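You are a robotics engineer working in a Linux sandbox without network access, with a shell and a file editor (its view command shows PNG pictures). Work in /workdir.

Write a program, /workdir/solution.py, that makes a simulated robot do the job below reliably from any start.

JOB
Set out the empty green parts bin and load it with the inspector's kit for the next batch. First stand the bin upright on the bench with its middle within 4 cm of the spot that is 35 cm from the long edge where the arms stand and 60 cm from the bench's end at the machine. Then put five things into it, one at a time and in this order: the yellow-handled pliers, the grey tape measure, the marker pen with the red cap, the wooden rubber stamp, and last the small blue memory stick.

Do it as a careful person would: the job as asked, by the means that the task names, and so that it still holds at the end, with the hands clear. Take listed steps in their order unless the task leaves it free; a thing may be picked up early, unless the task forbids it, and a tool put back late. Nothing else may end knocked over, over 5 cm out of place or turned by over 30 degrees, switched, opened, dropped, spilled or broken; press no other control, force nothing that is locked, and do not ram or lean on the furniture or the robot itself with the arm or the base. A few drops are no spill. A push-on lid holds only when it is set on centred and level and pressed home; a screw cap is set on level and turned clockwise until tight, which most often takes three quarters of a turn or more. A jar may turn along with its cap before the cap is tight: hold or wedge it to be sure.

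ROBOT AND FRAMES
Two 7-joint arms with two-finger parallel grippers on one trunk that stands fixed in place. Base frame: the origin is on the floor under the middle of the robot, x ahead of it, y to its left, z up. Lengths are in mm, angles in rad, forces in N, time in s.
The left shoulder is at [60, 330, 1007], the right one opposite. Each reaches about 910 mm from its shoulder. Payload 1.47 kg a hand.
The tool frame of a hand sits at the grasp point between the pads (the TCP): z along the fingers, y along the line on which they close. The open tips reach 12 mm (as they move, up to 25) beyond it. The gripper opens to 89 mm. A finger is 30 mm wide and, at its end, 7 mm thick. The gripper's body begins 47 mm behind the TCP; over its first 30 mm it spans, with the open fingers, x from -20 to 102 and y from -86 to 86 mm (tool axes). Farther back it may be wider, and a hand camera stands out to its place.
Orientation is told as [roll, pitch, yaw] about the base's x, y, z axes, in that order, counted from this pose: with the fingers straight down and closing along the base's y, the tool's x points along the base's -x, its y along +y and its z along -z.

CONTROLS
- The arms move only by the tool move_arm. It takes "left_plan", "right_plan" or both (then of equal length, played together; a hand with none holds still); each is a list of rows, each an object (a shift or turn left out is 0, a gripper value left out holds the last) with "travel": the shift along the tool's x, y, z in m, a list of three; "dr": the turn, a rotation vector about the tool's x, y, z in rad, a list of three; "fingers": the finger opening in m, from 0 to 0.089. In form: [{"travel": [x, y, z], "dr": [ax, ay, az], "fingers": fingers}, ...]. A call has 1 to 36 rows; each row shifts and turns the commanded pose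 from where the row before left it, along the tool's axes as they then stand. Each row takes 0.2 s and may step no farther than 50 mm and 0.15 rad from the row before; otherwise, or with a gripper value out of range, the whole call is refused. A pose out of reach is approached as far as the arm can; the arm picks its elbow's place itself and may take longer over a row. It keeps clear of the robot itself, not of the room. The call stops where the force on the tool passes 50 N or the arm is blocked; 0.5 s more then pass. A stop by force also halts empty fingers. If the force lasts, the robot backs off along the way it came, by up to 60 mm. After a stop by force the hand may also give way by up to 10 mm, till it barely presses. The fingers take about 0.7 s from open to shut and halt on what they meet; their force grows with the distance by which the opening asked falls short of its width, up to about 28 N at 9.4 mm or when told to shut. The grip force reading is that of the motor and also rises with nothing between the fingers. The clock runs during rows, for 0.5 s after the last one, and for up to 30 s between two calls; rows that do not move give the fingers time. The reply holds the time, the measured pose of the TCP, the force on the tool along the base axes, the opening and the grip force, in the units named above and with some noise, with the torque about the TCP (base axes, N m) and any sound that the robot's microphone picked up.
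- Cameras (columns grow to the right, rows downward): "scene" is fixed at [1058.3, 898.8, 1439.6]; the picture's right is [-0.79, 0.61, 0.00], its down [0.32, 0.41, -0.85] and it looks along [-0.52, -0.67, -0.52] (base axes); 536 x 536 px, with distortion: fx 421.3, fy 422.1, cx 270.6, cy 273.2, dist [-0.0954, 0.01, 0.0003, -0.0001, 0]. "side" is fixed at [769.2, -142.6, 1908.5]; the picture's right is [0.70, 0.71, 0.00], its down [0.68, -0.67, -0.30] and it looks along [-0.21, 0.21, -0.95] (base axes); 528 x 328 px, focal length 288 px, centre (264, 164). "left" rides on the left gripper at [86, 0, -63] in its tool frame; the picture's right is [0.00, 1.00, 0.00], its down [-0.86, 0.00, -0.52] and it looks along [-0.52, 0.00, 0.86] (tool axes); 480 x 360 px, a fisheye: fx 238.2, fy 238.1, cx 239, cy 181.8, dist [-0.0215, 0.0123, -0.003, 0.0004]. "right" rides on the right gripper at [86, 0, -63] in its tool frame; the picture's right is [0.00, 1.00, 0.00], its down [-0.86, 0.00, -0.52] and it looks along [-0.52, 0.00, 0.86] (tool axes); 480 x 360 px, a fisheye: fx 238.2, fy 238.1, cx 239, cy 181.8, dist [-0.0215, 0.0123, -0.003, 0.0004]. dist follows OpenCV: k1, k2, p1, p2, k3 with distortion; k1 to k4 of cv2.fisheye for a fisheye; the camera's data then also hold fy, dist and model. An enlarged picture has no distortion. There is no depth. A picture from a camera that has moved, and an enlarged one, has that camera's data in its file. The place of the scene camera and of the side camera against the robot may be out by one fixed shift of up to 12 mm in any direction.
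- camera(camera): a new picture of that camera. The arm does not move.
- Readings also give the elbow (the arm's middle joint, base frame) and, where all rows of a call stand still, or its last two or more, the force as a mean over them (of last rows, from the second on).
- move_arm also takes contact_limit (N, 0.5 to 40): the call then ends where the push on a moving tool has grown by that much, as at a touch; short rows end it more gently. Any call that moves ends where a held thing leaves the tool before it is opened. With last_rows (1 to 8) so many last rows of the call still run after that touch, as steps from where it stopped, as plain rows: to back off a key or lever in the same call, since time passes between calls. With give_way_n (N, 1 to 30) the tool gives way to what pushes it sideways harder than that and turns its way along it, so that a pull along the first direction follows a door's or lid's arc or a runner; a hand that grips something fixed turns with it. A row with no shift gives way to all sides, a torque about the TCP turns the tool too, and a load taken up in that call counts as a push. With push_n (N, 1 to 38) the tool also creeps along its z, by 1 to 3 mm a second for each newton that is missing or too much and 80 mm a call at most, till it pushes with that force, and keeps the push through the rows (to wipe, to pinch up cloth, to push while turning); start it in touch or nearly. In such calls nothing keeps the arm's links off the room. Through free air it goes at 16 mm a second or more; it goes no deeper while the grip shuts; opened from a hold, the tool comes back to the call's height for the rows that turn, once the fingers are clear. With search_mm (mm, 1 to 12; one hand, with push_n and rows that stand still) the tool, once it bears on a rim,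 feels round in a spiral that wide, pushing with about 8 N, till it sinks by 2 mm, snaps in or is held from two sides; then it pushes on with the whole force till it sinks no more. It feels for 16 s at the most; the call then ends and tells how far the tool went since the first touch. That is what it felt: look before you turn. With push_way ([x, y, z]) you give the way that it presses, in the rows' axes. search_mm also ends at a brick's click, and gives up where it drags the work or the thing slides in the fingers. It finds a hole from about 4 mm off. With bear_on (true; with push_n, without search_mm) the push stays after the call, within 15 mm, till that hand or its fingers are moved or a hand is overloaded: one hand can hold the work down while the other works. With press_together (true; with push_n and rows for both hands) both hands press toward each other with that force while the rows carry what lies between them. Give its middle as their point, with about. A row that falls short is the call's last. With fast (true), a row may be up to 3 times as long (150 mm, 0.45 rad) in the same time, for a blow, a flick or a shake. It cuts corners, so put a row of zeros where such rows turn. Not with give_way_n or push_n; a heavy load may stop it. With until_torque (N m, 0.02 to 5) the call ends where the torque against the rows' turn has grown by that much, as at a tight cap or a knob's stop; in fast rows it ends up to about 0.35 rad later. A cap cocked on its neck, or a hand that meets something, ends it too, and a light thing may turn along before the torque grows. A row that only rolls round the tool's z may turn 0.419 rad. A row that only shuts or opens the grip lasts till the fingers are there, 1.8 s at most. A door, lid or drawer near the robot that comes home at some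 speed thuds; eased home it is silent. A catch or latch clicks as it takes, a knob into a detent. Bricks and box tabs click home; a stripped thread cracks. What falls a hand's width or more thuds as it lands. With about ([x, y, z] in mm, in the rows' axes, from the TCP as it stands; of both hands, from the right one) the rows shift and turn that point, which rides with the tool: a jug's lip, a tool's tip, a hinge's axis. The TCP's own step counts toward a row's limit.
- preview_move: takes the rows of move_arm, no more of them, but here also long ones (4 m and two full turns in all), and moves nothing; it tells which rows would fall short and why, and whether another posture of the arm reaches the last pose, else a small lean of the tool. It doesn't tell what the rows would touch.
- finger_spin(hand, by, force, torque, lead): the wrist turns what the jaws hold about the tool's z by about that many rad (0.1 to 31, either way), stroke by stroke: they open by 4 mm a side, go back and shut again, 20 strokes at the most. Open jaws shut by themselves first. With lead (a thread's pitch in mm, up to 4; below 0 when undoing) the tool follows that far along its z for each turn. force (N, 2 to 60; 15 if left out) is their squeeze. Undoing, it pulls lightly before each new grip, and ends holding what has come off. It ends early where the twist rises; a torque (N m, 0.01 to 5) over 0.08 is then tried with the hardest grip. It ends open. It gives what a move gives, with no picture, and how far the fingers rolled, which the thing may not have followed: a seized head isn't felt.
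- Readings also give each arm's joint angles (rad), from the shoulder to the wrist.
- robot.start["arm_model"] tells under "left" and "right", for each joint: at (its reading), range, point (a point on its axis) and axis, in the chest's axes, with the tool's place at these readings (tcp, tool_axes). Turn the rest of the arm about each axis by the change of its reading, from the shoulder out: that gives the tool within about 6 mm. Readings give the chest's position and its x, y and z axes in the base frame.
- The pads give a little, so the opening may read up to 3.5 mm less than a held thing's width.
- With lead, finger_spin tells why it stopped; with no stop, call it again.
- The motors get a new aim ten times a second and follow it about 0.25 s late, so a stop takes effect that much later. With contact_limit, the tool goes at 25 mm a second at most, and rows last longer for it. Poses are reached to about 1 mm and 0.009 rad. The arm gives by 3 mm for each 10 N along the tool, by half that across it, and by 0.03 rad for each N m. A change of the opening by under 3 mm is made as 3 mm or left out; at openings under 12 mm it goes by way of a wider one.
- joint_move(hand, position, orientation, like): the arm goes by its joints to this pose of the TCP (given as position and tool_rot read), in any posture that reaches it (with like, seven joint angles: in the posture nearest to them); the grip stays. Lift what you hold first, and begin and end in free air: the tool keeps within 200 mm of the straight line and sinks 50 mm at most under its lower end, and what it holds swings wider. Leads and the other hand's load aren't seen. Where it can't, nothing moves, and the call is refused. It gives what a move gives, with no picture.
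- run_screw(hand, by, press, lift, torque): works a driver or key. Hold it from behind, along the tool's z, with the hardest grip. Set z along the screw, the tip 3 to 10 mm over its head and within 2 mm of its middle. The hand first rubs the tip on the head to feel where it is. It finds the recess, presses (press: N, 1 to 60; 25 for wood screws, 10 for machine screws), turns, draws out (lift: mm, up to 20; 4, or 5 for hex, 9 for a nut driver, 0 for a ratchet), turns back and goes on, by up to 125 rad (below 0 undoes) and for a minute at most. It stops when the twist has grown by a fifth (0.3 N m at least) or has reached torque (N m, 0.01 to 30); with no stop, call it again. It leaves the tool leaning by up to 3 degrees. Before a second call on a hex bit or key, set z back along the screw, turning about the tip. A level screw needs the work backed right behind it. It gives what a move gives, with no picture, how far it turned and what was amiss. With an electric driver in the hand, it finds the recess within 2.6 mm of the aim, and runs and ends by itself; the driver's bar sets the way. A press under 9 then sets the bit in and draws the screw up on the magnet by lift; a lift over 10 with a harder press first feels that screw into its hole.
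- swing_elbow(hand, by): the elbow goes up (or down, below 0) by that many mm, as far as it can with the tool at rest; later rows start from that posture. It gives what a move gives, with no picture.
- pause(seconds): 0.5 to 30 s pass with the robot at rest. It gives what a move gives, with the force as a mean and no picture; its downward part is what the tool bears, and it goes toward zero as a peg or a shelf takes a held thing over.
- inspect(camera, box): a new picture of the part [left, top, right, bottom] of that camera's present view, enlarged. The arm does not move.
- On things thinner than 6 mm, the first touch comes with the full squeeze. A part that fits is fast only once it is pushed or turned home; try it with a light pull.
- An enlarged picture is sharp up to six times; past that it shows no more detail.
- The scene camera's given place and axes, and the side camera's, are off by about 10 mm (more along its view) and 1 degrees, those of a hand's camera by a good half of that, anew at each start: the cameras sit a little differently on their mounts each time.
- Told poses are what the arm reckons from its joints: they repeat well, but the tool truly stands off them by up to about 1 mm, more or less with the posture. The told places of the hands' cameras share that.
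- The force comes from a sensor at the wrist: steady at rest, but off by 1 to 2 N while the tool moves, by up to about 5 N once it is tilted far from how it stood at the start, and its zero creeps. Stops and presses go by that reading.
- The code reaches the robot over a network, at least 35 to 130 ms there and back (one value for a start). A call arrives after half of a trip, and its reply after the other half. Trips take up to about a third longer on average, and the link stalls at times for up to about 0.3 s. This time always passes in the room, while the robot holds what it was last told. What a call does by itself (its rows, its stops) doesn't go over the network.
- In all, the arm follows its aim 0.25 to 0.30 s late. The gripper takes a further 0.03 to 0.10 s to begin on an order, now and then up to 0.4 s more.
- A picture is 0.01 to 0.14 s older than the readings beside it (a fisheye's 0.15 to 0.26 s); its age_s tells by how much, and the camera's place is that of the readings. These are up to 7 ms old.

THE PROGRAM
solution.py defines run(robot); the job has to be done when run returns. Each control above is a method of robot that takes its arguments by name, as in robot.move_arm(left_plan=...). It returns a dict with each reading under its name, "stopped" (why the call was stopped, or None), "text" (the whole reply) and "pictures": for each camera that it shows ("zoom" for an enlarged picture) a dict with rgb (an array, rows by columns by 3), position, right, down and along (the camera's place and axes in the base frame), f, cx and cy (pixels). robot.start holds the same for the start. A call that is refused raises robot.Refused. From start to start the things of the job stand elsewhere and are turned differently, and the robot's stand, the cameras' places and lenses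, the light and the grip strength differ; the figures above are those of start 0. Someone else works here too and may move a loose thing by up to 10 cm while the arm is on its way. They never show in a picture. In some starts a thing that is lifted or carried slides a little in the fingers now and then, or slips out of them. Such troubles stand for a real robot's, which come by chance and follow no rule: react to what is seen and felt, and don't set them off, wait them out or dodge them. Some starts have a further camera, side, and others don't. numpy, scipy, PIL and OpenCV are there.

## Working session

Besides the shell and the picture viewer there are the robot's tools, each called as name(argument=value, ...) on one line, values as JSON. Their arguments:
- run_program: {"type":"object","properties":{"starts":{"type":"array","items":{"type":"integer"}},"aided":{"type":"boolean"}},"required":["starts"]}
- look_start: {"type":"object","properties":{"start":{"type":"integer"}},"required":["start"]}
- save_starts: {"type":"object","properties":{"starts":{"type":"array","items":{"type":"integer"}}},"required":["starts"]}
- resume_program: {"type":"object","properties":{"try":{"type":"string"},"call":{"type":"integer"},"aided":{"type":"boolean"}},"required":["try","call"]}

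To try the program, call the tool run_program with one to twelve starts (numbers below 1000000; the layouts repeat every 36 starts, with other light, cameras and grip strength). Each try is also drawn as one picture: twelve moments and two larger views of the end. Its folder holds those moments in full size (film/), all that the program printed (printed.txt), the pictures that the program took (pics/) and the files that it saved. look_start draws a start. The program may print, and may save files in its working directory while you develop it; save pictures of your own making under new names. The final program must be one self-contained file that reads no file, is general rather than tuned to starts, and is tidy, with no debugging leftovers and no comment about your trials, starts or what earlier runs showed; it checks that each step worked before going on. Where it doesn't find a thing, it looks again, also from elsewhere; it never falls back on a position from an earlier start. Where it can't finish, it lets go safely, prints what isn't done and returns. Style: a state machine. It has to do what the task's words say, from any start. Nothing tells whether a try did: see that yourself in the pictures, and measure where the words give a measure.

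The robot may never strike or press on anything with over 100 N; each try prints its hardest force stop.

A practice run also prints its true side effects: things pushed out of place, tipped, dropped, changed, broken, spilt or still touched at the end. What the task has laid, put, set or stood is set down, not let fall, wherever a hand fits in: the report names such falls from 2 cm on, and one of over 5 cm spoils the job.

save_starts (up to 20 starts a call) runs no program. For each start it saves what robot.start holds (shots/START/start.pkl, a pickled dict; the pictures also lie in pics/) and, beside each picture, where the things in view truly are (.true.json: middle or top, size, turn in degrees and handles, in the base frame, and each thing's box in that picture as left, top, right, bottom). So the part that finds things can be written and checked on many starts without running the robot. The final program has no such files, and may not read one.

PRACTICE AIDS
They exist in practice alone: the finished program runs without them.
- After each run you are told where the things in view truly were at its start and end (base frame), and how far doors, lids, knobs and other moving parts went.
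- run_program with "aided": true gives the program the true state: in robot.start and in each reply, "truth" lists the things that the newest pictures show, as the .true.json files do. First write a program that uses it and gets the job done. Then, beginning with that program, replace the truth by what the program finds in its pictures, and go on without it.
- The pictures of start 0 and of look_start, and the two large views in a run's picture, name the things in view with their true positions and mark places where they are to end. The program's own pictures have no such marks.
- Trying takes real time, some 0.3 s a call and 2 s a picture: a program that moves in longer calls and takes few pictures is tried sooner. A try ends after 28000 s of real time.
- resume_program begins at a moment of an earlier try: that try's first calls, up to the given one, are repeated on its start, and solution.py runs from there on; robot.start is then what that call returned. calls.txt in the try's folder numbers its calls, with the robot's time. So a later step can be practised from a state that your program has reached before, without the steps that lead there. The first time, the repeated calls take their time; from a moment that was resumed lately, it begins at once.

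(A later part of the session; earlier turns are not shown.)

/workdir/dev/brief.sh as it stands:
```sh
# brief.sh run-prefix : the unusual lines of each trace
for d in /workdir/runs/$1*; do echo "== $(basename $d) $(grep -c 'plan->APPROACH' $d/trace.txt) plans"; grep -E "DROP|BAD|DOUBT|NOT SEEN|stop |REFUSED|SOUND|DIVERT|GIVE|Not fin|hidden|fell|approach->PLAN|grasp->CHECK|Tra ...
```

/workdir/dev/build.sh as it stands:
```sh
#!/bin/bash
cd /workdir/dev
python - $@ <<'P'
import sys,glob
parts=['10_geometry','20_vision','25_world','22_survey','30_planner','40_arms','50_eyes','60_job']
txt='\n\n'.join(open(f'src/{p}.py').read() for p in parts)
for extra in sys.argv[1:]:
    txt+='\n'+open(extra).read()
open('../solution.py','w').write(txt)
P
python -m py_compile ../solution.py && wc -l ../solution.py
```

run_program(starts=[542,311,333,600,601,602,603,604,605,606,607,608], aided=true)

```text
start 542: the program ran to its end; ended at 596 s after 292 calls; force stops 0; side effects: none; picture: runs/034_start542/film.png
truly, at the start (base frame, mm): parts bin middle [788.0, 332.0, 782.0], turned 178.0 degrees; robot bench top [1000.0, 135.0, 720.0], turned 180.0 degrees; pliers middle [661.0, 41.0, 728.0], turned 71.0 degrees; tape measure middle [786.0, -144.0, 753.0], turned 79.0 degrees; marker pen middle [679.0, -244.0, 729.0], turned -34.0 degrees; rubber stamp middle [552.0, 194.0, 759.0], turned -152.0 degrees; memory stick middle [700.0, -100.0, 724.0], turned 180.0 degrees
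truly, at the end (base frame, mm): parts bin middle [817.0, 41.0, 782.0], turned -70.0 degrees; robot bench top [1000.0, 135.0, 720.0], turned 180.0 degrees; pliers middle [834.0, 63.0, 732.0], turned 167.0 degrees; tape measure middle [763.0, -6.0, 757.0], turned -21.0 degrees; marker pen middle [836.0, 57.0, 747.0], turned 55.0 degrees; rubber stamp middle [747.0, 40.0, 763.0], turned 159.0 degrees; memory stick middle [808.0, 48.0, 745.0], turned -121.0 degrees
The bin stands on its spot, with the kit in it.

start 311: the program ran to its end; ended at 499 s after 253 calls; force stops 0; side effects: none; picture: runs/034_start311/film.png
truly, at the start (base frame, mm): parts bin middle [842.0, 102.0, 782.0], turned 11.0 degrees; robot bench top [1000.0, 35.0, 720.0], turned 180.0 degrees; pliers middle [613.0, -163.0, 728.0], turned -97.0 degrees; tape measure middle [805.0, -225.0, 753.0], turned -8.0 degrees; marker pen middle [660.0, -385.0, 729.0], turned -89.0 degrees; rubber stamp middle [545.0, -84.0, 759.0], turned 86.0 degrees; memory stick middle [700.0, -200.0, 724.0], turned 180.0 degrees
truly, at the end (base frame, mm): parts bin middle [832.0, -55.0, 782.0], turned -76.0 degrees; robot bench top [1000.0, 35.0, 720.0], turned 180.0 degrees; pliers middle [852.0, -35.0, 732.0], turned 162.0 degrees; tape measure middle [774.0, -97.0, 757.0], turned -27.0 degrees; marker pen middle [855.0, -41.0, 747.0], turned 49.0 degrees; rubber stamp middle [761.0, -48.0, 763.0], turned 153.0 degrees; memory stick middle [817.0, -51.0, 744.0], turned -117.0 degrees
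The bin stands on its spot, with the kit in it.

start 333: the program ran to its end; ended at 486 s after 233 calls; force stops 0; side effects: none; picture: runs/034_start333/film.png
truly, at the start (base frame, mm): parts bin middle [766.0, 262.0, 782.0], turned 101.0 degrees; robot bench top [1000.0, 85.0, 720.0], turned -180.0 degrees; pliers middle [535.0, -80.0, 728.0], turned -122.0 degrees; tape measure middle [769.0, -268.0, 753.0], turned 3.0 degrees; marker pen middle [629.0, -306.0, 729.0], turned 155.0 degrees; rubber stamp middle [545.0, 112.0, 759.0], turned -26.0 degrees; memory stick middle [692.0, -190.0, 724.0], turned -128.0 degrees
truly, at the end (base frame, mm): parts bin middle [817.0, -10.0, 782.0], turned -73.0 degrees; robot bench top [1000.0, 85.0, 720.0], turned -180.0 degrees; pliers middle [835.0, 9.0, 732.0], turned 164.0 degrees; tape measure middle [759.0, -55.0, 757.0], turned -24.0 degrees; marker pen middle [840.0, 2.0, 746.0], turned 54.0 degrees; rubber stamp middle [744.0, -7.0, 763.0], turned -24.0 degrees; memory stick middle [806.0, -3.0, 741.0], turned -116.0 degrees
The bin stands on its spot, with the kit in it.

start 600: the program ran to its end; ended at 524 s after 258 calls; force stops 0; side effects: none; picture: runs/034_start600/film.png
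truly, at the start (base frame, mm): parts bin middle [855.0, 216.0, 782.0], turned -95.0 degrees; robot bench top [1000.0, 135.0, 720.0], turned 180.0 degrees; pliers middle [584.0, -88.0, 728.0], turned -47.0 degrees; tape measure middle [902.0, -173.0, 753.0], turned 179.0 degrees; marker pen middle [723.0, -297.0, 729.0], turned 61.0 degrees; rubber stamp middle [616.0, 105.0, 759.0], turned -74.0 degrees; memory stick middle [757.0, -112.0, 724.0], turned -21.0 degrees
truly, at the end (base frame, mm): parts bin middle [818.0, 40.0, 782.0], turned -69.0 degrees; robot bench top [1000.0, 135.0, 720.0], turned 180.0 degrees; pliers middle [835.0, 58.0, 732.0], turned 168.0 degrees; tape measure middle [765.0, -9.0, 757.0], turned 159.0 degrees; marker pen middle [838.0, 56.0, 747.0], turned 54.0 degrees; rubber stamp middle [747.0, 38.0, 763.0], turned -21.0 degrees; memory stick middle [800.0, 77.0, 737.0], turned 56.0 degrees
The bin stands on its spot, with the kit in it.

start 601: the program ran to its end; ended at 695 s after 366 calls; force stops 0; side effects: none; picture: runs/034_start601/film.png
truly, at the start (base frame, mm): parts bin middle [805.0, 224.0, 782.0], turned -90.0 degrees; robot bench top [1000.0, 135.0, 720.0], turned 180.0 degrees; pliers middle [609.0, -3.0, 728.0], turned 180.0 degrees; tape measure middle [865.0, -234.0, 753.0], turned 102.0 degrees; marker pen middle [624.0, -264.0, 729.0], turned -53.0 degrees; rubber stamp middle [563.0, 93.0, 759.0], turned -61.0 degrees; memory stick middle [823.0, -127.0, 724.0], turned -177.0 degrees
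truly, at the end (base frame, mm): parts bin middle [816.0, 37.0, 782.0], turned -70.0 degrees; robot bench top [1000.0, 135.0, 720.0], turned 180.0 degrees; pliers middle [834.0, 57.0, 732.0], turned 167.0 degrees; tape measure middle [763.0, -11.0, 757.0], turned 158.0 degrees; marker pen middle [844.0, 50.0, 746.0], turned 56.0 degrees; rubber stamp middle [745.0, 37.0, 763.0], turned -19.0 degrees; memory stick middle [810.0, 46.0, 742.0], turned -124.0 degrees
The marker pen slipped out of the fingers.
The bin stands on its spot, with the kit in it.

start 602: the program ran to its end; ended at 589 s after 311 calls; force stops 0; side effects: none; picture: runs/034_start602/film.png
truly, at the start (base frame, mm): parts bin middle [801.0, 217.0, 782.0], turned -168.0 degrees; robot bench top [1000.0, 85.0, 720.0], turned -180.0 degrees; pliers middle [600.0, -53.0, 728.0], turned -19.0 degrees; tape measure middle [837.0, -220.0, 753.0], turned 89.0 degrees; marker pen middle [665.0, -352.0, 729.0], turned 94.0 degrees; rubber stamp middle [560.0, 54.0, 759.0], turned 12.0 degrees; memory stick middle [708.0, -173.0, 724.0], turned -168.0 degrees
truly, at the end (base frame, mm): parts bin middle [819.0, -7.0, 782.0], turned -73.0 degrees; robot bench top [1000.0, 85.0, 720.0], turned -180.0 degrees; pliers middle [838.0, 15.0, 732.0], turned 162.0 degrees; tape measure middle [763.0, -52.0, 757.0], turned 156.0 degrees; marker pen middle [832.0, 11.0, 748.0], turned -126.0 degrees; rubber stamp middle [748.0, -3.0, 763.0], turned -24.0 degrees; memory stick middle [803.0, 6.0, 745.0], turned -117.0 degrees
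The parts bin slipped out of the fingers.
The bin stands on its spot, with the kit in it.

start 603: the program ran to its end; ended at 589 s after 291 calls; force stops 0; side effects: none; picture: runs/034_start603/film.png
truly, at the start (base frame, mm): parts bin middle [750.0, 335.0, 782.0], turned -90.0 degrees; robot bench top [1000.0, 135.0, 720.0], turned 180.0 degrees; pliers middle [537.0, -39.0, 728.0], turned -99.0 degrees; tape measure middle [784.0, -118.0, 753.0], turned -131.0 degrees; marker pen middle [598.0, -239.0, 729.0], turned 93.0 degrees; rubber stamp middle [556.0, 141.0, 759.0], turned 124.0 degrees; memory stick middle [681.0, -61.0, 724.0], turned -12.0 degrees
truly, at the end (base frame, mm): parts bin middle [817.0, 39.0, 782.0], turned -70.0 degrees; pliers middle [836.0, 62.0, 732.0], turned 165.0 degrees; tape measure middle [761.0, -9.0, 757.0], turned 158.0 degrees; marker pen middle [837.0, 57.0, 747.0], turned 55.0 degrees; rubber stamp middle [744.0, 39.0, 763.0], turned 159.0 degrees; memory stick middle [799.0, 42.0, 742.0], turned -120.0 degrees
truly, parts that move: spray bottle trigger turns from 0 (shut) to 20 (open) degrees: -0 at the start, -0 to -0 on the way, -0 at the end
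The memory stick slipped out of the fingers.
The bin stands on its spot, with the kit in it.

start 604: the program ran to its end; ended at 634 s after 320 calls; force stops 0; side effects: none; picture: runs/034_start604/film.png
truly, at the start (base frame, mm): parts bin middle [827.0, 302.0, 782.0], turned 174.0 degrees; robot bench top [1000.0, 135.0, 720.0], turned 180.0 degrees; pliers middle [607.0, 76.0, 728.0], turned 19.0 degrees; tape measure middle [828.0, -160.0, 753.0], turned 139.0 degrees; marker pen middle [660.0, -266.0, 729.0], turned -4.0 degrees; rubber stamp middle [582.0, 183.0, 759.0], turned 19.0 degrees; memory stick middle [746.0, -107.0, 724.0], turned 155.0 degrees
truly, at the end (base frame, mm): parts bin middle [816.0, 35.0, 782.0], turned -70.0 degrees; robot bench top [1000.0, 135.0, 720.0], turned 180.0 degrees; pliers middle [835.0, 57.0, 732.0], turned 167.0 degrees; tape measure middle [761.0, -13.0, 757.0], turned 158.0 degrees; marker pen middle [834.0, 52.0, 747.0], turned 54.0 degrees; rubber stamp middle [743.0, 36.0, 763.0], turned -22.0 degrees; memory stick middle [787.0, 48.0, 733.0], turned -105.0 degrees
The rubber stamp slipped out of the fingers.
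The bin stands on its spot, with the kit in it.

start 605: the program ran to its end; ended at 524 s after 259 calls; force stops 0; side effects: none; picture: runs/034_start605/film.png
truly, at the start (base frame, mm): parts bin middle [904.0, 171.0, 782.0], turned 91.0 degrees; robot bench top [1000.0, 85.0, 720.0], turned 180.0 degrees; pliers middle [651.0, -100.0, 728.0], turned 71.0 degrees; tape measure middle [874.0, -237.0, 753.0], turned 160.0 degrees; marker pen middle [658.0, -387.0, 729.0], turned -147.0 degrees; rubber stamp middle [523.0, 27.0, 759.0], turned -110.0 degrees; memory stick middle [774.0, -180.0, 724.0], turned -38.0 degrees
truly, at the end (base frame, mm): parts bin middle [817.0, -10.0, 782.0], turned -73.0 degrees; robot bench top [1000.0, 85.0, 720.0], turned 180.0 degrees; pliers middle [836.0, 9.0, 732.0], turned 165.0 degrees; tape measure middle [760.0, -55.0, 757.0], turned 155.0 degrees; marker pen middle [827.0, 9.0, 747.0], turned -127.0 degrees; rubber stamp middle [745.0, -7.0, 763.0], turned -24.0 degrees; memory stick middle [808.0, 15.0, 745.0], turned 61.0 degrees
The bin stands on its spot, with the kit in it.

start 606: the program ran to its end; ended at 469 s after 232 calls; force stops 0; side effects: marker pen was let fall 3 cm into its place; picture: runs/034_start606/film.png
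truly, at the start (base frame, mm): parts bin middle [763.0, 143.0, 782.0], turned 95.0 degrees; robot bench top [1000.0, 85.0, 720.0], turned -180.0 degrees; pliers middle [555.0, -100.0, 728.0], turned 50.0 degrees; tape measure middle [808.0, -308.0, 753.0], turned 64.0 degrees; marker pen middle [623.0, -351.0, 729.0], turned -180.0 degrees; rubber stamp middle [535.0, 54.0, 759.0], turned 150.0 degrees; memory stick middle [673.0, -200.0, 724.0], turned -51.0 degrees
truly, at the end (base frame, mm): parts bin middle [817.0, -12.0, 782.0], turned -73.0 degrees; robot bench top [1000.0, 85.0, 720.0], turned -180.0 degrees; pliers middle [835.0, 10.0, 732.0], turned 164.0 degrees; tape measure middle [760.0, -57.0, 757.0], turned -25.0 degrees; marker pen middle [804.0, 30.0, 743.0], turned -149.0 degrees; rubber stamp middle [796.0, -29.0, 763.0], turned 156.0 degrees; memory stick middle [840.0, 8.0, 743.0], turned 53.0 degrees
The bin stands on its spot, with the kit in it.

start 607: the program ran to its end; ended at 385 s after 196 calls; force stops 0; side effects: none; picture: runs/034_start607/film.png
truly, at the start (base frame, mm): parts bin middle [784.0, 188.0, 782.0], turned -89.0 degrees; robot bench top [1000.0, 35.0, 720.0], turned -180.0 degrees; pliers middle [600.0, -16.0, 728.0], turned 144.0 degrees; tape measure middle [828.0, -259.0, 753.0], turned -13.0 degrees; marker pen middle [655.0, -358.0, 729.0], turned 92.0 degrees; rubber stamp middle [596.0, 104.0, 759.0], turned 161.0 degrees; memory stick middle [726.0, -212.0, 724.0], turned 56.0 degrees
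truly, at the end (base frame, mm): parts bin middle [830.0, -49.0, 782.0], turned -76.0 degrees; robot bench top [1000.0, 35.0, 720.0], turned -180.0 degrees; pliers middle [852.0, -32.0, 732.0], turned 160.0 degrees; tape measure middle [771.0, -92.0, 757.0], turned -28.0 degrees; marker pen middle [849.0, -39.0, 748.0], turned 50.0 degrees; rubber stamp middle [758.0, -43.0, 763.0], turned 155.0 degrees; memory stick middle [829.0, -33.0, 742.0], turned 52.0 degrees
The bin stands on its spot, with the kit in it.

start 608: the program ran to its end; ended at 759 s after 400 calls; force stops 0; side effects: none; picture: runs/034_start608/film.png
truly, at the start (base frame, mm): parts bin middle [806.0, 303.0, 782.0], turned 174.0 degrees; robot bench top [1000.0, 85.0, 720.0], turned -180.0 degrees; pliers middle [570.0, -77.0, 728.0], turned 48.0 degrees; tape measure middle [873.0, -237.0, 753.0], turned -94.0 degrees; marker pen middle [627.0, -333.0, 729.0], turned -146.0 degrees; rubber stamp middle [531.0, 68.0, 759.0], turned -85.0 degrees; memory stick middle [684.0, -197.0, 724.0], turned -14.0 degrees
truly, at the end (base frame, mm): parts bin middle [817.0, -13.0, 782.0], turned -73.0 degrees; robot bench top [1000.0, 85.0, 720.0], turned -180.0 degrees; pliers middle [835.0, 5.0, 732.0], turned 165.0 degrees; tape measure middle [760.0, -58.0, 757.0], turned 155.0 degrees; marker pen middle [831.0, 4.0, 748.0], turned -127.0 degrees; rubber stamp middle [744.0, -9.0, 763.0], turned -24.0 degrees; memory stick middle [805.0, 11.0, 745.0], turned 55.0 degrees
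The pliers slipped out of the fingers.
The pliers slipped out of the fingers.
The tape measure slipped out of the fingers.
The marker pen slipped out of the fingers.
The bin stands on its spot, with the kit in it.
```

```bash
cd /workdir/dev; ./build.sh; sh brief.sh 034 | grep -v "stick f1 .* in err"
```

```text
1936 ../solution.py
== 034_start311 9 plans
[150s #66] grasp->CHECK width 24.9 off [  0.5   0.5 100. ] cpu0
   let go at [ 0.1  0.5 12.8] w 31.9
[447s #225] plan->APPROACH stick f0 right w18 final=True cost 11.5 from [ 709. -200.  726.] to [827. -43. 759.] cpu0
== 034_start333 8 plans
== 034_start542 11 plans
[257s #113] grasp->CHECK width 71.6 off [ -1.1   0.6 106.2] cpu0
   see15 pliers f3 0.84 (rival 0.39) [564.  51. 727.] moved 48.4 0.42  err(10.1,-2.0,-14) tilt1 BAD
[262s #117] plan->APPROACH pliers f3 left w24 final=False cost 0.0 from [564.  51. 727.] to [564.  51. 727.] cpu0
   see16 pliers f3 0.84 (rival 0.38) [565.  52. 727.] moved 0.8 0.01  err(10.6,-1.3,-14) tilt1 BAD
[291s #130] grasp->CHECK width 74.0 off [ -0.4  -0.4 100.9] cpu0
== 034_start600 9 plans
== 034_start601 14 plans
   stop right [ 596.1 -137.6  793.5] row 12 (right hand): LEFT
[499s #261] grasp->CHECK width 40.0 off [ -0.9   0.3 101.2] cpu0
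== 034_start602 12 plans
   stop left [827.3 209.9 875.6] row 5 (left hand): LEFT
[178s #81] grasp->CHECK width 24.8 off [ -0.3   0.5 100.6] cpu0
== 034_start603 11 plans
   stop left [654.4 -68.6 779.7] row 10 (left hand): LEFT
[152s #60] grasp->CHECK width 24.8 off [  0.1  -0.1 100.1] cpu0
   stop right [661.8 -65.9 753.6] row 1 (right hand): LEFT
[437s #209] grasp->CHECK width 88.8 off [  3.7   0.7 108.1] cpu0
   see31 DOUBT measure 0.62 [ 2. 16.  0.] -0.01 err(-1.3,-0.3,1) tilt1
[472s #229] grasp->CHECK width 88.4 off [ 0.8  1.2 97.7] cpu0
   see34 DOUBT measure 0.61 [ 9. 14.  0.] -0.04 err(-0.8,1.1,-0) tilt1
== 034_start604 12 plans
   let go at [ 0.5  0.6 24.2] w 31.9
   stop right [633.6 -36.6 847.4] row 13 (right hand): LEFT
== 034_start605 9 plans
== 034_start606 8 plans
   let go at [-0.7 -0.6 29.8] w 20.2
== 034_start607 6 plans
== 034_start608 19 plans
   measure f0 [ 876. -239.  754.] 95 err(2.5,-1.6,9) tilt1 BAD
   stop right [585.  -95.5 814.3] row 19 (right hand): LEFT
   see15 pliers NOT SEEN [((0.59), 0, ([555., -82., 728.])), ((0.59), 0, ([556., -83., 728.]))] [559.0, -73.0, 728.0]
   see16 pliers f0 0.61 (rival 0.50) [556. -83. 728.] moved 21.2 0.02  err(-1.4,-2.1,-1) tilt1
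   see17 pliers NOT SEEN [((0.59), 0, ([554., -82., 728.])), ((0.59), 0, ([554., -82., 728.]))] [559.0, -73.0, 728.0]
[276s #131] approach->PLAN  cpu1
   see18 pliers f0 0.65 (rival 0.49) [554. -82. 728.] moved 1.7 0.00  err(-3.0,-1.6,-1) tilt1
   see19 pliers NOT SEEN [((0.59), 0, ([554., -82., 728.])), ((0.59), 0, ([554., -83., 728.]))] [559.0, -73.0, 728.0]
[290s #139] approach->PLAN  cpu1
   see20 pliers f0 0.65 (rival 0.49) [555. -83. 728.] moved 0.9 0.01  err(-2.1,-1.8,-1) tilt1
   see21 pliers NOT SEEN [((0.58), 0, ([553., -83., 728.])), ((0.58), 0, ([553., -83., 728.]))] [559.0, -73.0, 728.0]
[304s #147] approach->PLAN  cpu1
   see22 pliers f0 0.65 (rival 0.49) [555. -83. 728.] moved 0.1 0.00  err(-2.2,-1.9,-2) tilt1
   see23 pliers NOT SEEN [((0.58), 0, ([550., -82., 728.])), ((0.5), 1, ([573., -88., 728.]))] [559.0, -73.0, 728.0]
[319s #155] approach->PLAN  cpu1
   see24 pliers f0 0.65 (rival 0.49) [554. -82. 728.] moved 0.4 0.01  err(-2.7,-1.7,-1) tilt1
   see25 pliers f0 0.60 (rival 0.45) [554. -83. 728.] moved 0.7 0.00  err(-2.6,-2.4,-1) tilt1
   stop right [641.2 152.9 769.2] row 3 (right hand): LEFT
   stop right [641.1 152.9 769.2] row 1 (right hand): LEFT
[475s #232] approach->PLAN  cpu0
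   stop right [ 722.3 -219.8  845.4] row 6 (right hand): LEFT
   stop right [ 604.3 -349.8  771.2] row 3 (right hand): LEFT
```

```bash
cd /workdir; wc -l solution.py; md5sum solution.py; ls; ls dev | head -80; cat dev/build.sh; cat dev/brief.sh
```

```text
1936 solution.py
d66c8e4d0b22dc6a3a0e8af01d658ec9  solution.py
__pycache__
dev
pics
runs
shots
solution.py
start0
aided_eyes.py
arr.py
brief.sh
build.sh
c0.pkl
c1.pkl
cam.py
colstat.py
drop.py
e1.py
e10.py
e11.py
e12.py
e13.py
e14.py
e15.py
e16.py
e17.py
e18.py
e19.py
e2.py
e20.py
e3.py
e4.py
e5.py
e6.py
e7.py
e8.py
e9.py
ed.py
expl_common.py
kin.py
logs.py
mont.py
par.sh
plan1.py
plan2.py
simplan.py
src
src_v1
stress.py
stress2.py
trace.py
truth.py
vedge.py
vl.sh
vload.py
vlook.py
vreg.py
vrep.py
vshow.py
vsurvey.py
#!/bin/bash
cd /workdir/dev
python - $@ <<'P'
import sys,glob
parts=['10_geometry','20_vision','25_world','22_survey','30_planner','40_arms','50_eyes','60_job']
txt='\n\n'.join(open(f'src/{p}.py').read() for p in parts)
for extra in sys.argv[1:]:
    txt+='\n'+open(extra).read()
open('../solution.py','w').write(txt)
P
python -m py_compile ../solution.py && wc -l ../solution.py
# brief.sh run-prefix : the unusual lines of each trace
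for d in /workdir/runs/$1*; do echo "== $(basename $d) $(grep -c 'plan->APPROACH' $d/trace.txt) plans"; grep -E "DROP|BAD|DOUBT|NOT SEEN|stop |REFUSED|SOUND|DIVERT|GIVE|Not fin|hidden|fell|approach->PLAN|grasp->CHECK|Traceback| 0\.[0-6][0-9] \(rival|let go at \[.* [1-9][0-9]\.[0-9]*\]|cost [1-9][0-9]\.| f[1-9] |doubted \{" $d/trace.txt | sed 's/np.float64//g; s/array//g; s/stopped in row/row/; s/the held thing left the tool.*/LEFT/' | cut -c1-${2:-150}; done
```

```bash
cd /workdir; sed -n 1,520p solution.py
```

```text
"""Stand the green parts bin on its spot and load it with the inspector's kit.

The hand cameras measure the bench and fit shape models to the things. A planner picks, for each
carry, a grip and a place that are in reach and clear, by way of a rest on the bench where one
carry can't do it. A state machine runs the carries and checks each of them.
Lengths are in mm, angles in rad, and poses are 4 x 4 matrices in the base frame.
"""
from collections import Counter
from contextlib import suppress
from copy import copy
from dataclasses import dataclass, field, replace
from enum import Enum, auto
from functools import lru_cache, partial
from itertools import product

import cv2
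import numpy as np
from scipy.ndimage import gaussian_filter1d, map_coordinates, maximum_filter1d
from scipy.spatial.transform import Rotation
from scipy.stats import theilslopes

# ---------------------------------------------------------------- the job

BIN, PLIERS, TAPE, PEN, STAMP, STICK = (
    "parts bin", "pliers", "tape measure", "marker pen", "rubber stamp", "memory stick")
KIT = (PLIERS, TAPE, PEN, STAMP, STICK)
SPOT_FROM_EDGE, SPOT_FROM_END, SPOT_TOLERANCE = 350.0, 600.0, 40.0

# ---------------------------------------------------------------- poses

X, Y, Z = np.eye(3)
FINGERS_DOWN = np.diag([1.0, -1.0, -1.0])  # tool x ahead
TOLD_ZERO = np.diag([-1.0, 1.0, -1.0])  # the tool's axes at a told orientation of zero


def unit(v):
    return v / np.linalg.norm(v, axis=-1, keepdims=True)


def wrap(angle):
    return (angle + np.pi) % (2 * np.pi) - np.pi


def turn(axis, angle):
    """Rotation matrices about an axis, for one angle or many."""
    return Rotation.from_rotvec(np.multiply.outer(angle, axis)).as_matrix()


def vector(x, y, z):
    return np.stack(np.broadcast_arrays(x, y, z), -1).astype(float)


def pose(rotation=np.eye(3), position=np.zeros(3)):
    rotation, position = np.asarray(rotation), np.asarray(position)
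    result = np.zeros(np.broadcast_shapes(rotation.shape[:-2], position.shape[:-1]) + (4, 4))
    result[..., :3, :3], result[..., :3, 3], result[..., 3, 3] = rotation, position, 1.0
    return result


def place(poses, points):
    """Points given in a body's frame, placed by one pose or many."""
    return points @ np.swapaxes(poses[..., :3, :3], -1, -2) + poses[..., None, :3, 3]


def raised(poses, height):
    return pose(position=vector(0, 0, height)) @ poses


def close(a, b, distance, angle):
    """Whether two poses are within that distance and angle of each other."""
    swing = Rotation.from_matrix(a[:3, :3].T @ b[:3, :3])
    return np.linalg.norm(a[:3, 3] - b[:3, 3]) < distance and swing.magnitude() < angle


def heading(direction):
    return np.arctan2(direction[..., 1], direction[..., 0])


def level(angle):
    """The level direction with this heading."""
    return vector(np.cos(angle), np.sin(angle), 0)


# ---------------------------------------------------------------- shapes

def outline(corners, step=7.0, closed=True):
    """Points along the lines that join the corners."""
    corners = np.asarray(corners, float)
    ends = np.roll(corners, -1, 0) if closed else corners[1:]
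    lines = [np.linspace(a, b, int(np.linalg.norm(b - a) / step) + 2) for a, b in zip(corners, ends)]
    return np.unique(np.vstack(lines).round(2), axis=0)


def loft(*rings, step=7.0):
    """Points on the edges of the solid that runs through these rings of corners."""
    lines = [outline(ring, step) for ring in rings]
    lines += [outline(line, step, closed=False) for line in zip(*rings)]
    return np.unique(np.vstack(lines), axis=0)


def rectangle(x, y, z):
    return [(x[0], y[0], z), (x[1], y[0], z), (x[1], y[1], z), (x[0], y[1], z)]


def block(x, y, z, step=7.0):
    return loft(rectangle(x, y, z[0]), rectangle(x, y, z[1]), step=step)


def ring(axis, centre, radius, count=12):
    """Corners of a circle about the x or z axis."""
    return turn(axis, np.arange(count) * 2 * np.pi / count) @ (Y * radius) + centre


def rod(*sections):
    """A round body along x; each section is (x, y, radius)."""
    return loft(*[ring(X, (x, y, 0), radius) for x, y, radius in sections], step=12.0)


def lathed(*sections):
    """A round body along z; each section is (z, radius)."""
    return loft(*[ring(Z, (0, 0, z), radius, 16) for z, radius in sections], step=12.0)


def mirrored(points):
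    return points * (1, -1, 1)


@dataclass(frozen=True)
class Grip:
    """Where the pads close on a thing, in the thing's frame."""
    point: tuple
    axis: tuple  # the line on which the fingers close
    width: float
    low: float  # height of the pads' lowest corner over the support
    slide: float  # how far the grip may shift along the thing
    gap: float = 22.0  # opening beyond the width on the way down
    round: bool = False  # any level closing line will do
    risk: float = 0.0  # the cost of choosing it
    twist: float = 0.0  # the closing fingers turn the thing by this much


@dataclass(eq=False)
class Form:
    """One way in which a thing is found on a level top: its convex parts and how it is gripped."""
    name: str
    coloured: list  # the parts in the colour that it is known by
    plain: list
    grips: tuple
    rotation: np.ndarray = field(default_factory=lambda: np.eye(3))
    ajar: bool = False  # it has to be pinched shut before it is carried

    def __post_init__(self):
        self.points = np.vstack(self.coloured + self.plain)
        self.length = np.ptp(self.points, axis=0).max()

    def resting(self, x, y, yaw, support):
        """Its pose when it rests on a top of that height."""
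        height = support - (self.points @ self.rotation[2]).min()
        return pose(turn(Z, yaw) @ self.rotation, vector(x, y, height))


# The bin's x runs from its low front to its back.
BIN_HALF, BIN_FOOT, BIN_WALL = np.array([116.5, 74.0]), np.array([113.0, 70.5]), 3.0
BIN_HEIGHT, BIN_LIP, BIN_MOUTH = 125.0, 67.0, 65.0
PLIERS_HINGE = np.array([42.0, 0.0, 0.0])


def bin_forms():
    (a, b), (foot_a, foot_b), top, wall = BIN_HALF, BIN_FOOT, BIN_HEIGHT / 2, BIN_WALL
    lip_a = foot_a + (a - foot_a) * BIN_LIP / BIN_HEIGHT

    def slab(x_foot, y_foot, x_top, y_top, z_top=top):
        return loft(rectangle(x_foot, y_foot, -top), rectangle(x_top, y_top, z_top), step=12.0)

    side = slab((-foot_a, foot_a), (foot_b - wall, foot_b), (-a, a), (b - wall, b))
    post = slab((-foot_a, wall - foot_a), (BIN_MOUTH, foot_b), (-a, wall - a), (BIN_MOUTH, b))
    back = slab((foot_a - wall, foot_a), (-foot_b, foot_b), (a - wall, a), (-b, b))
    lip = slab((-foot_a, wall - foot_a), (-foot_b, foot_b), (-lip_a, wall - lip_a), (-foot_b, foot_b),
               BIN_LIP - top)
    floor = np.vstack([block((-foot_a, foot_a), (-y, y), (-top, wall - top), 20.0) for y in (foot_b, 42, 14)])
    grips = (Grip((0, b - 2, top), Y, wall, 92, 35), Grip((0, 2 - b, top), Y, wall, 92, 35),
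             Grip((a - 2, 0, top), X, wall, 90, 12, risk=6))
    return [Form(BIN, [side, mirrored(side), post, mirrored(post), back, lip, floor], [], grips)]


def pliers_forms():
    tail = rod((-85, 20.5, 4.5), (-82, 20.5, 6.0), (-43, 20.5, 6.3))
    neck = rod((-43, 20.5, 6.3), (-13, 18, 7.0), (10, 14.5, 7.4), (17, 14, 6.3))
    shank = rod((17, 13, 5), (31, 7, 5))
    jaw = block((31, 68), (-12.5, 0), (-7.5, 7.5))
    nose = block((68, 87), (-9, 0), (-6, 6))
    by_handles, by_jaws = Grip((-10, 0, 0), Y, 50, 1.5, 9), Grip((66, 0, 0), Y, 24, 2, 3, gap=50)

    def spread(angle):
        half = [(part - PLIERS_HINGE) @ turn(Z, angle) + PLIERS_HINGE for part in (tail, neck, shank, jaw, nose)]
        both = [side for part in half for side in (part, mirrored(part))]
        return Form(PLIERS, both[:4], both[4:], (by_jaws if angle else by_handles,), ajar=angle > 0)

    return [spread(angle) for angle in (0, 0.12, 0.18, 0.24, 0.3, 0.36)]


def tape_forms():
    arc = [(34 * np.cos(angle), 33.5 * np.sin(angle)) for angle in np.linspace(0, np.pi, 13)]
    profile = arc + [(-35.5, -30), (-33, -33.5), (33, -33.5), (35.5, -30)]
    case = loft(*[[(x, y, z) for x, z in profile] for y in (-15.5, 15.5)], step=10.0)
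    by_faces = Grip((0, 0, 5), Y, 32, 38, 12)
    askew = [replace(by_faces, low=28, gap=45, risk=7, twist=twist) for twist in (0.45, -0.45)]
    return [Form(TAPE, [case], [], (by_faces, *askew, Grip((0, 0, -8), X, 71, 10, 2, risk=3))),
            Form(TAPE, [case], [], (Grip((0, 0, 0), Z, 67, 8, 3), Grip((0, 0, -5), X, 70, 8, 3)), turn(X, np.pi / 2))]


def pen_forms():
    cap = rod((20, 0, 9), (63, 0, 9), (67.5, 0, 6.5))
    end = rod((-67.5, 0, 8), (-59, 0, 8.3))
    barrel = rod((-59, 0, 8.5), (20, 0, 8.5))
    return [Form(PEN, [cap, end], [barrel], (Grip((0, 0, 0), Y, 17, 2, 30),))]


def stamp_forms():
    sole = block((-30, 30), (-14, 14), (-39, -34))
    foot = block((-31, 31), (-15, 15), (-34, -20))
    neck = lathed((-20, 7.5), (-2, 7))
    knob = lathed((-2, 7), (8, 10), (17, 14.5), (25, 16), (32, 13.5), (37, 8), (39, 2))
    parts = [foot, neck, knob]
    on_side = (Grip((24, 0, -29), Z, 20, 6, 3), Grip((-24, 0, -29), Z, 20, 6, 3), Grip((0, 0, 22), X, 32, 3, 2))
    on_end = (Grip((0, 0, -25), Y, 30, 12, 4), Grip((0, 0, 23), Y, 32, 3, 2))
    return [Form(STAMP, parts, [sole], (Grip((0, 0, 24), Y, 32, 51, 0, round=True),)),
            Form(STAMP, parts, [sole], on_side, turn(X, np.pi / 2)),
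            Form(STAMP, parts, [sole], on_end, turn(Y, np.radians(109)))]


def stick_forms():
    """Its colour doesn't tell at which end the plug is, so there is room for one at each."""
    body = block((-22.5, 22.5), (-8.7, 8.7), (-4.5, 4.5))
    plug = block((22.5, 35.5), (-6, 6), (-2.3, 2.3))
    by_ends = Grip((0, 0, 0), X, 58, 1.5, 1, gap=31, risk=3)
    return [Form(STICK, [body], [plug, -plug], (Grip((0, 0, 0), Y, 18, 1.5, 9), by_ends)),
            Form(STICK, [body], [plug, -plug], (Grip((0, 0, 0), Z, 9, 2, 9), by_ends), turn(X, np.pi / 2))]


# The first form of each thing is its usual one.
FORMS = {BIN: bin_forms(), PLIERS: pliers_forms(), TAPE: tape_forms(), PEN: pen_forms(),
         STAMP: stamp_forms(), STICK: stick_forms()}
COLOUR = {BIN: "green", PLIERS: "yellow", TAPE: "dark", PEN: "red", STAMP: "wood", STICK: "blue"}
WEIGHT = {BIN: 3.3, PLIERS: 2.1, TAPE: 2.0, PEN: 0.3, STAMP: 0.5, STICK: 0.1}  # N
STANDING = (TAPE, STAMP)  # these topple if they are set down askew
HEAP = {PEN: 14.0, STICK: 14.0}  # how high over the bin's floor these come to lie on the pliers


@dataclass
class Thing:
    form: Form
    pose: np.ndarray

    @property
    def name(self):
        return self.form.name

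    @property
    def centre(self):
        return self.pose[:3, 3]

    @property
    def yaw(self):
        return heading(self.pose[:3, :3] @ self.form.rotation[0])

    @property
    def points(self):
        return place(self.pose, self.form.points)

    @property
    def parts(self):
        return [place(self.pose, part) for part in self.form.coloured + self.form.plain]

    @property
    def solid(self):
        """The parts that a hand must keep clear of: all but the bin's floor."""
        return self.parts[:-1] if self.name == BIN else self.parts

    @property
    def upright(self):
        """The form in which it is loaded: the stick goes in as it lies."""
        return self.form if self.name == STICK else FORMS[self.name][0]

    def at(self, new_pose):
        return Thing(self.form, new_pose)

    def encloses(self, points, margin=0.0):
        """Whether this is the bin, and one of the points lies over its floor."""
        offsets = np.abs((points - self.centre) @ self.pose[:3, :2])
        return self.name == BIN and (offsets < BIN_FOOT - margin).all(-1).any()

    def matches(self, other, distance, angle):
        """Whether the other lies in the same way, within that distance and angle."""
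        return self.form is other.form and close(self.pose, other.pose, distance, angle)


# ---------------------------------------------------------------- the arms

SHOULDER = {"left": np.array([60.0, 330.0, 1007.0]), "right": np.array([60.0, -330.0, 1007.0])}
WRIST_BACK, WRIST_OFFSET, WRIST_REACH, WRIST_NEAREST, WRIST_RADIUS = 247.0, 76.0, 647.0, 290.0, 55.0
UPPER_ARM, FOREARM, FOREARM_DROOP = 298.0, 351.0, 0.2
SPIN_LIMIT, LEAST_BEND = 2.85, 0.14
FULL_OPEN, PAD_HALF, PAD_LENGTH = 89.0, 15.5, 40.0
CAMERA_PLACE, CAMERA_LEAN = np.array([86.0, 0.0, -63.0]), 0.542
PALM_EDGE = np.array([[22.0, -30.0, -47.0], [22.0, 30.0, -47.0]])


def distance_from(side, points):
    """The level distance from a shoulder."""
    return np.linalg.norm((points - SHOULDER[side])[..., :2], axis=-1)


def link_angle(opening):
    return np.arcsin((opening / 2 - 9) / 55)


def tip_depth(opening):
    """How far the finger tips reach beyond the TCP."""
    return 55 * np.cos(link_angle(opening)) - 29.6


@lru_cache(maxsize=None)
def hand_parts(opening):
    """Convex parts of the hand in the tool frame; the first two are the pads."""
    half, tip, angle = opening / 2, tip_depth(opening), link_angle(opening)

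    def knuckle(radius, lead):
        return 35 + radius * np.sin(angle + lead), -91 + radius * np.cos(angle + lead)

    def section(z, x, y):
        return [(sx * a, sy * b, z) for sx, sy, order in ((1, 1, 1), (-1, 1, -1), (-1, -1, 1), (1, -1, -1))
                for a, b in ((x, y - 12), (x - 9, y))[::order]]

    pad = block((-PAD_HALF, PAD_HALF), (half, half + 7), (tip - PAD_LENGTH, tip), 10.0)
    backing = block((-8, 8), (half + 7, half + 14), (tip - PAD_LENGTH, tip - 8), 10.0)
    side_view = [(half + 4, tip - 42), (half + 17, tip - 42), knuckle(60, 0.1), knuckle(56.5, 0.49),
                 (45, -85), (14, -70)]
    linkage = loft(*[[(x, y, z) for y, z in side_view] for x in (-8, 8)], step=9.0)
    body = loft(section(-47, 22, 46), section(-55, 25, 52), section(-100, 31, 51), section(-147, 38, 46), step=10.0)
    flange = loft(ring(Z, (0, 0, -150), 40, 10), ring(Z, (0, 0, -290), 42, 10), step=30.0)
    camera = block((75, 109), (-12, 12), (-98, -65), 12.0)
    bracket = outline([(35, 0, -118), (80, 0, -88), (35, 0, -125)], 12.0)
    back_box = block((-57, -34), (-16, 16), (-119, -82), 10.0)
    return [pad, mirrored(pad), backing, mirrored(backing), linkage, mirrored(linkage), body, flange,
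            camera, bracket, back_box]


@lru_cache(maxsize=None)
def hand_points(opening):
    return np.vstack(hand_parts(opening))


def wrist_of(side, tools):
    """Where the wrist joint stands when the arm reaches out for these tool poses."""
    along = tools[..., :3, 2]
    back = tools[..., :3, 3] - WRIST_BACK * along
    out = back - SHOULDER[side]
    return back - WRIST_OFFSET * unit(out - along * (out * along).sum(-1, keepdims=True))


def reach_left(side, tools):
    """How far the wrist is from the end of its reach."""
    distance = np.linalg.norm(wrist_of(side, tools) - SHOULDER[side], axis=-1)
    return np.minimum(WRIST_REACH - distance, distance - WRIST_NEAREST)


def wrist_bend(side, tools):
    """How far the wrist is from being straight or bent back, where its joints would have to swing round."""
    out, along = wrist_of(side, tools) - SHOULDER[side], tools[..., :3, 2]
    distance, ahead = np.linalg.norm(out, axis=-1), level(heading(out))
    cosine = (FOREARM ** 2 + distance ** 2 - UPPER_ARM ** 2) / (2 * FOREARM * distance)
    forearm_pitch = np.arcsin(out[..., 2] / distance) - np.arccos(np.minimum(cosine, 1)) - FOREARM_DROOP
    hand_pitch = -np.pi / 2 + np.arctan2((along * ahead).sum(-1), -along[..., 2])
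    return forearm_pitch - hand_pitch + 1.5 * (along * np.cross(Z, ahead)).sum(-1) ** 2


def with_bent_wrist(side, tools):
    """The poses, with the hand more upright where the wrist would else be straight."""
    for _ in range(3):
        axis = np.cross(Z, level(heading(tools[..., :3, 3] - SHOULDER[side])))
        swing = 0.65 * np.maximum(LEAST_BEND - wrist_bend(side, tools), 0)[..., None] * axis
        tools = pose(Rotation.from_rotvec(swing).as_matrix() @ tools[..., :3, :3], tools[..., :3, 3])
    return tools


def lean_and_spin(side, tools):
    """The tool's lean from straight down (a rotation vector) and its spin from 'camera outward'."""
    along = tools[..., :3, 2]
    axis = np.cross(-Z, along)
    sine = np.linalg.norm(axis, axis=-1, keepdims=True) + 1e-9
    lean = axis / sine * np.arctan2(sine, -along[..., 2:])
    upright = np.swapaxes(Rotation.from_rotvec(lean).as_matrix(), -1, -2) @ tools[..., :3, :3]
    return lean, wrap(heading(upright[..., 0]) - heading(tools[..., :3, 3] - SHOULDER[side]))


def tool_pose(side, position, lean, spin):
    yaw = heading(position - SHOULDER[side]) + spin
    return pose(Rotation.from_rotvec(lean).as_matrix() @ turn(Z, yaw) @ FINGERS_DOWN, position)


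def within_reach(side, tools):
    """The poses, drawn in toward the shoulder where they are out of reach."""
    for _ in range(4):
        out = wrist_of(side, tools) - SHOULDER[side]
        excess = np.maximum(np.linalg.norm(out, axis=-1, keepdims=True) - WRIST_REACH + 2, 0)
        tools = pose(position=-excess * unit(out * (1, 1, 0))) @ tools
    return tools


class Obstacles:
    """Things as upright prisms, so that what is clear of them can also rise straight up."""

    def __init__(self, parts):
        rows = []
        for part in parts:
            middle, (length, width), degrees = cv2.minAreaRect(part[:, :2].astype(np.float32))
            rows.append((*middle, *level(np.radians(degrees))[:2], length / 2, width / 2, part[:, 2].max()))
        self.prisms = np.array(rows, np.float32).reshape(-1, 7)

    def clearance(self, points, far=40.0):
        """The least distance of each set of points from the prisms: below 0 inside, at most `far`."""
        x, y, z = (np.ascontiguousarray(points[..., i], np.float32) for i in range(3))
        least = np.full(x.shape[:-1], far)
        lowest = z.reshape(-1, z.shape[-1]).min(0)
        middles, spans = self.prisms[:, :2], np.hypot(self.prisms[:, 4:5], self.prisms[:, 5:6]) + far
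        near = ((middles + spans > (x.min(), y.min())) & (middles - spans < (x.max(), y.max()))).all(1)
        for cx, cy, cos, sin, length, width, top in self.prisms[near & (self.prisms[:, 6] + far > lowest.min())]:
            low = lowest < top + far
            dx, dy = x[..., low] - cx, y[..., low] - cy
            a, b, c = np.abs(dx * cos + dy * sin) - length, np.abs(dy * cos - dx * sin) - width, z[..., low] - top
            outside = np.sqrt(np.maximum(a, 0) ** 2 + np.maximum(b, 0) ** 2 + np.maximum(c, 0) ** 2)
            least = np.minimum(least, (outside + np.minimum(np.maximum(np.maximum(a, b), c), 0)).min(-1))
        return least


# ---------------------------------------------------------------- pictures

# Each colour's range of hue, in degrees, and its least saturation.
HUES = {"red": (-14, 13, 0.3), "wood": (14, 34.5, 0.28), "yellow": (34.5, 65, 0.3),
        "green": (85, 155, 0.17), "blue": (203, 242, 0.3)}
WARMTH = np.float32([1.0, -0.5, -0.5])
CLEAR_CHROMA = 36.0  # a colour this far from grey counts even where glare makes it pale
WIDEST_ANGLE = 1.05  # off a fisheye's axis
ENOUGH_OF_BIN, ENOUGH_OF_THING = 0.35, 0.63  # the share that has to be in sight


def nudge(change):
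    """The pose that shifts by the first three numbers and turns by the last three."""
    return pose(Rotation.from_rotvec(change[3:]).as_matrix(), change[:3])


def grown(mask, pixels):
    kernel = cv2.getStructuringElement(cv2.MORPH_ELLIPSE, (2 * pixels + 1, 2 * pixels + 1))
    return cv2.dilate(mask.astype(np.uint8), kernel) > 0


def filled(mask, convex):
    """The patches without their holes, and if they should be convex, without their notches."""
    canvas = np.zeros(mask.shape, np.uint8)
    for contour in cv2.findContours(mask, cv2.RETR_EXTERNAL, cv2.CHAIN_APPROX_SIMPLE)[0]:
        hull = cv2.convexHull(contour)
        notched = convex and cv2.contourArea(hull) < 4 * cv2.contourArea(contour)
        cv2.fillPoly(canvas, [hull if notched else contour], 1)
    return canvas > 0


def sample(image, pixels, outside=0.0):
    return map_coordinates(image, np.moveaxis(pixels, -1, 0)[::-1], output=float, order=1, cval=outside)


def colour_cast(pictures):
    """A camera's tint, from the bright pixels, which are mostly of the grey bench."""
    pixels = np.vstack([picture["rgb"][::4, ::4].reshape(-1, 3) for picture in pictures]).astype(np.float32)
    pixels = pixels[(pixels.mean(1) > np.median(pixels)) & (pixels.max(1) < 250)]
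    return np.median(pixels / pixels.mean(1, keepdims=True), 0)


class View:
    """A picture of a hand's fisheye camera, sorted into colours; `mount` corrects the camera's told place."""

    def __init__(self, side, picture, tool, opening, cast, mount):
        axes = np.column_stack([picture[axis] for axis in ("right", "down", "along")])
        self.side, self.told_camera = side, pose(axes, picture["position"])
        self.camera = self.told_camera @ nudge(mount)
        self.focal, self.middle = np.array([picture["f"], picture["fy"]]), np.array([picture["cx"], picture["cy"]])
        self.lens = np.append(picture["dist"][::-1], 1)
        rgb = np.minimum(picture["rgb"] / cast, 255 / cast.max()).astype(np.float32)
        hsv = cv2.cvtColor(cv2.GaussianBlur(rgb, (0, 0), 0.6), cv2.COLOR_RGB2HSV)
        self.hue, self.saturation, self.brightness = (hsv[..., 0] + 60) % 360 - 60, hsv[..., 1], hsv[..., 2]
        self.warmth = cv2.GaussianBlur(rgb @ WARMTH, (0, 0), 1.0) / (self.brightness + 8)
        self.grid = np.moveaxis(np.indices(self.hue.shape)[::-1], 0, -1)
        fingers = self.drawn([place(tool, part) for part in hand_parts(float(round(opening)))[:6]])
        self.blind = grown(fingers, 12) | (self.off_axis(self.grid) > WIDEST_ANGLE) | self.behind_palm(tool)
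        self.shade = self.brightness / self.background()
        self.logs = np.log(cv2.GaussianBlur(rgb, (0, 0), 0.6) + 8)
        self.off_bench = np.zeros_like(self.blind)
        self.masks, self.edges = {}, {}

    def bound_by(self, bench):
        """Note what lies beyond the bench, where the floor is as dark as the tape."""
        self.off_bench = ~bench.holds(self.on_level(self.grid, bench.top), 5)
        self.masks, self.edges = {}, {}

    @property
    def eye(self):
        return self.camera[:3, 3]

    def remounted(self, mounts):
        """The same view with another correction of the camera's place."""
        view = copy(self)
        view.camera = self.told_camera @ nudge(mounts[self.side])
        return view

    def pixels(self, points):
        local = (points - self.eye) @ self.camera[:3, :3]
        radius = np.hypot(local[..., 0], local[..., 1]) + 1e-9
        angle = np.arctan2(radius, local[..., 2])
        bent = angle * np.polyval(self.lens, np.minimum(angle, 1.4) ** 2)
        return self.middle + self.focal * local[..., :2] * (bent / radius)[..., None]
```

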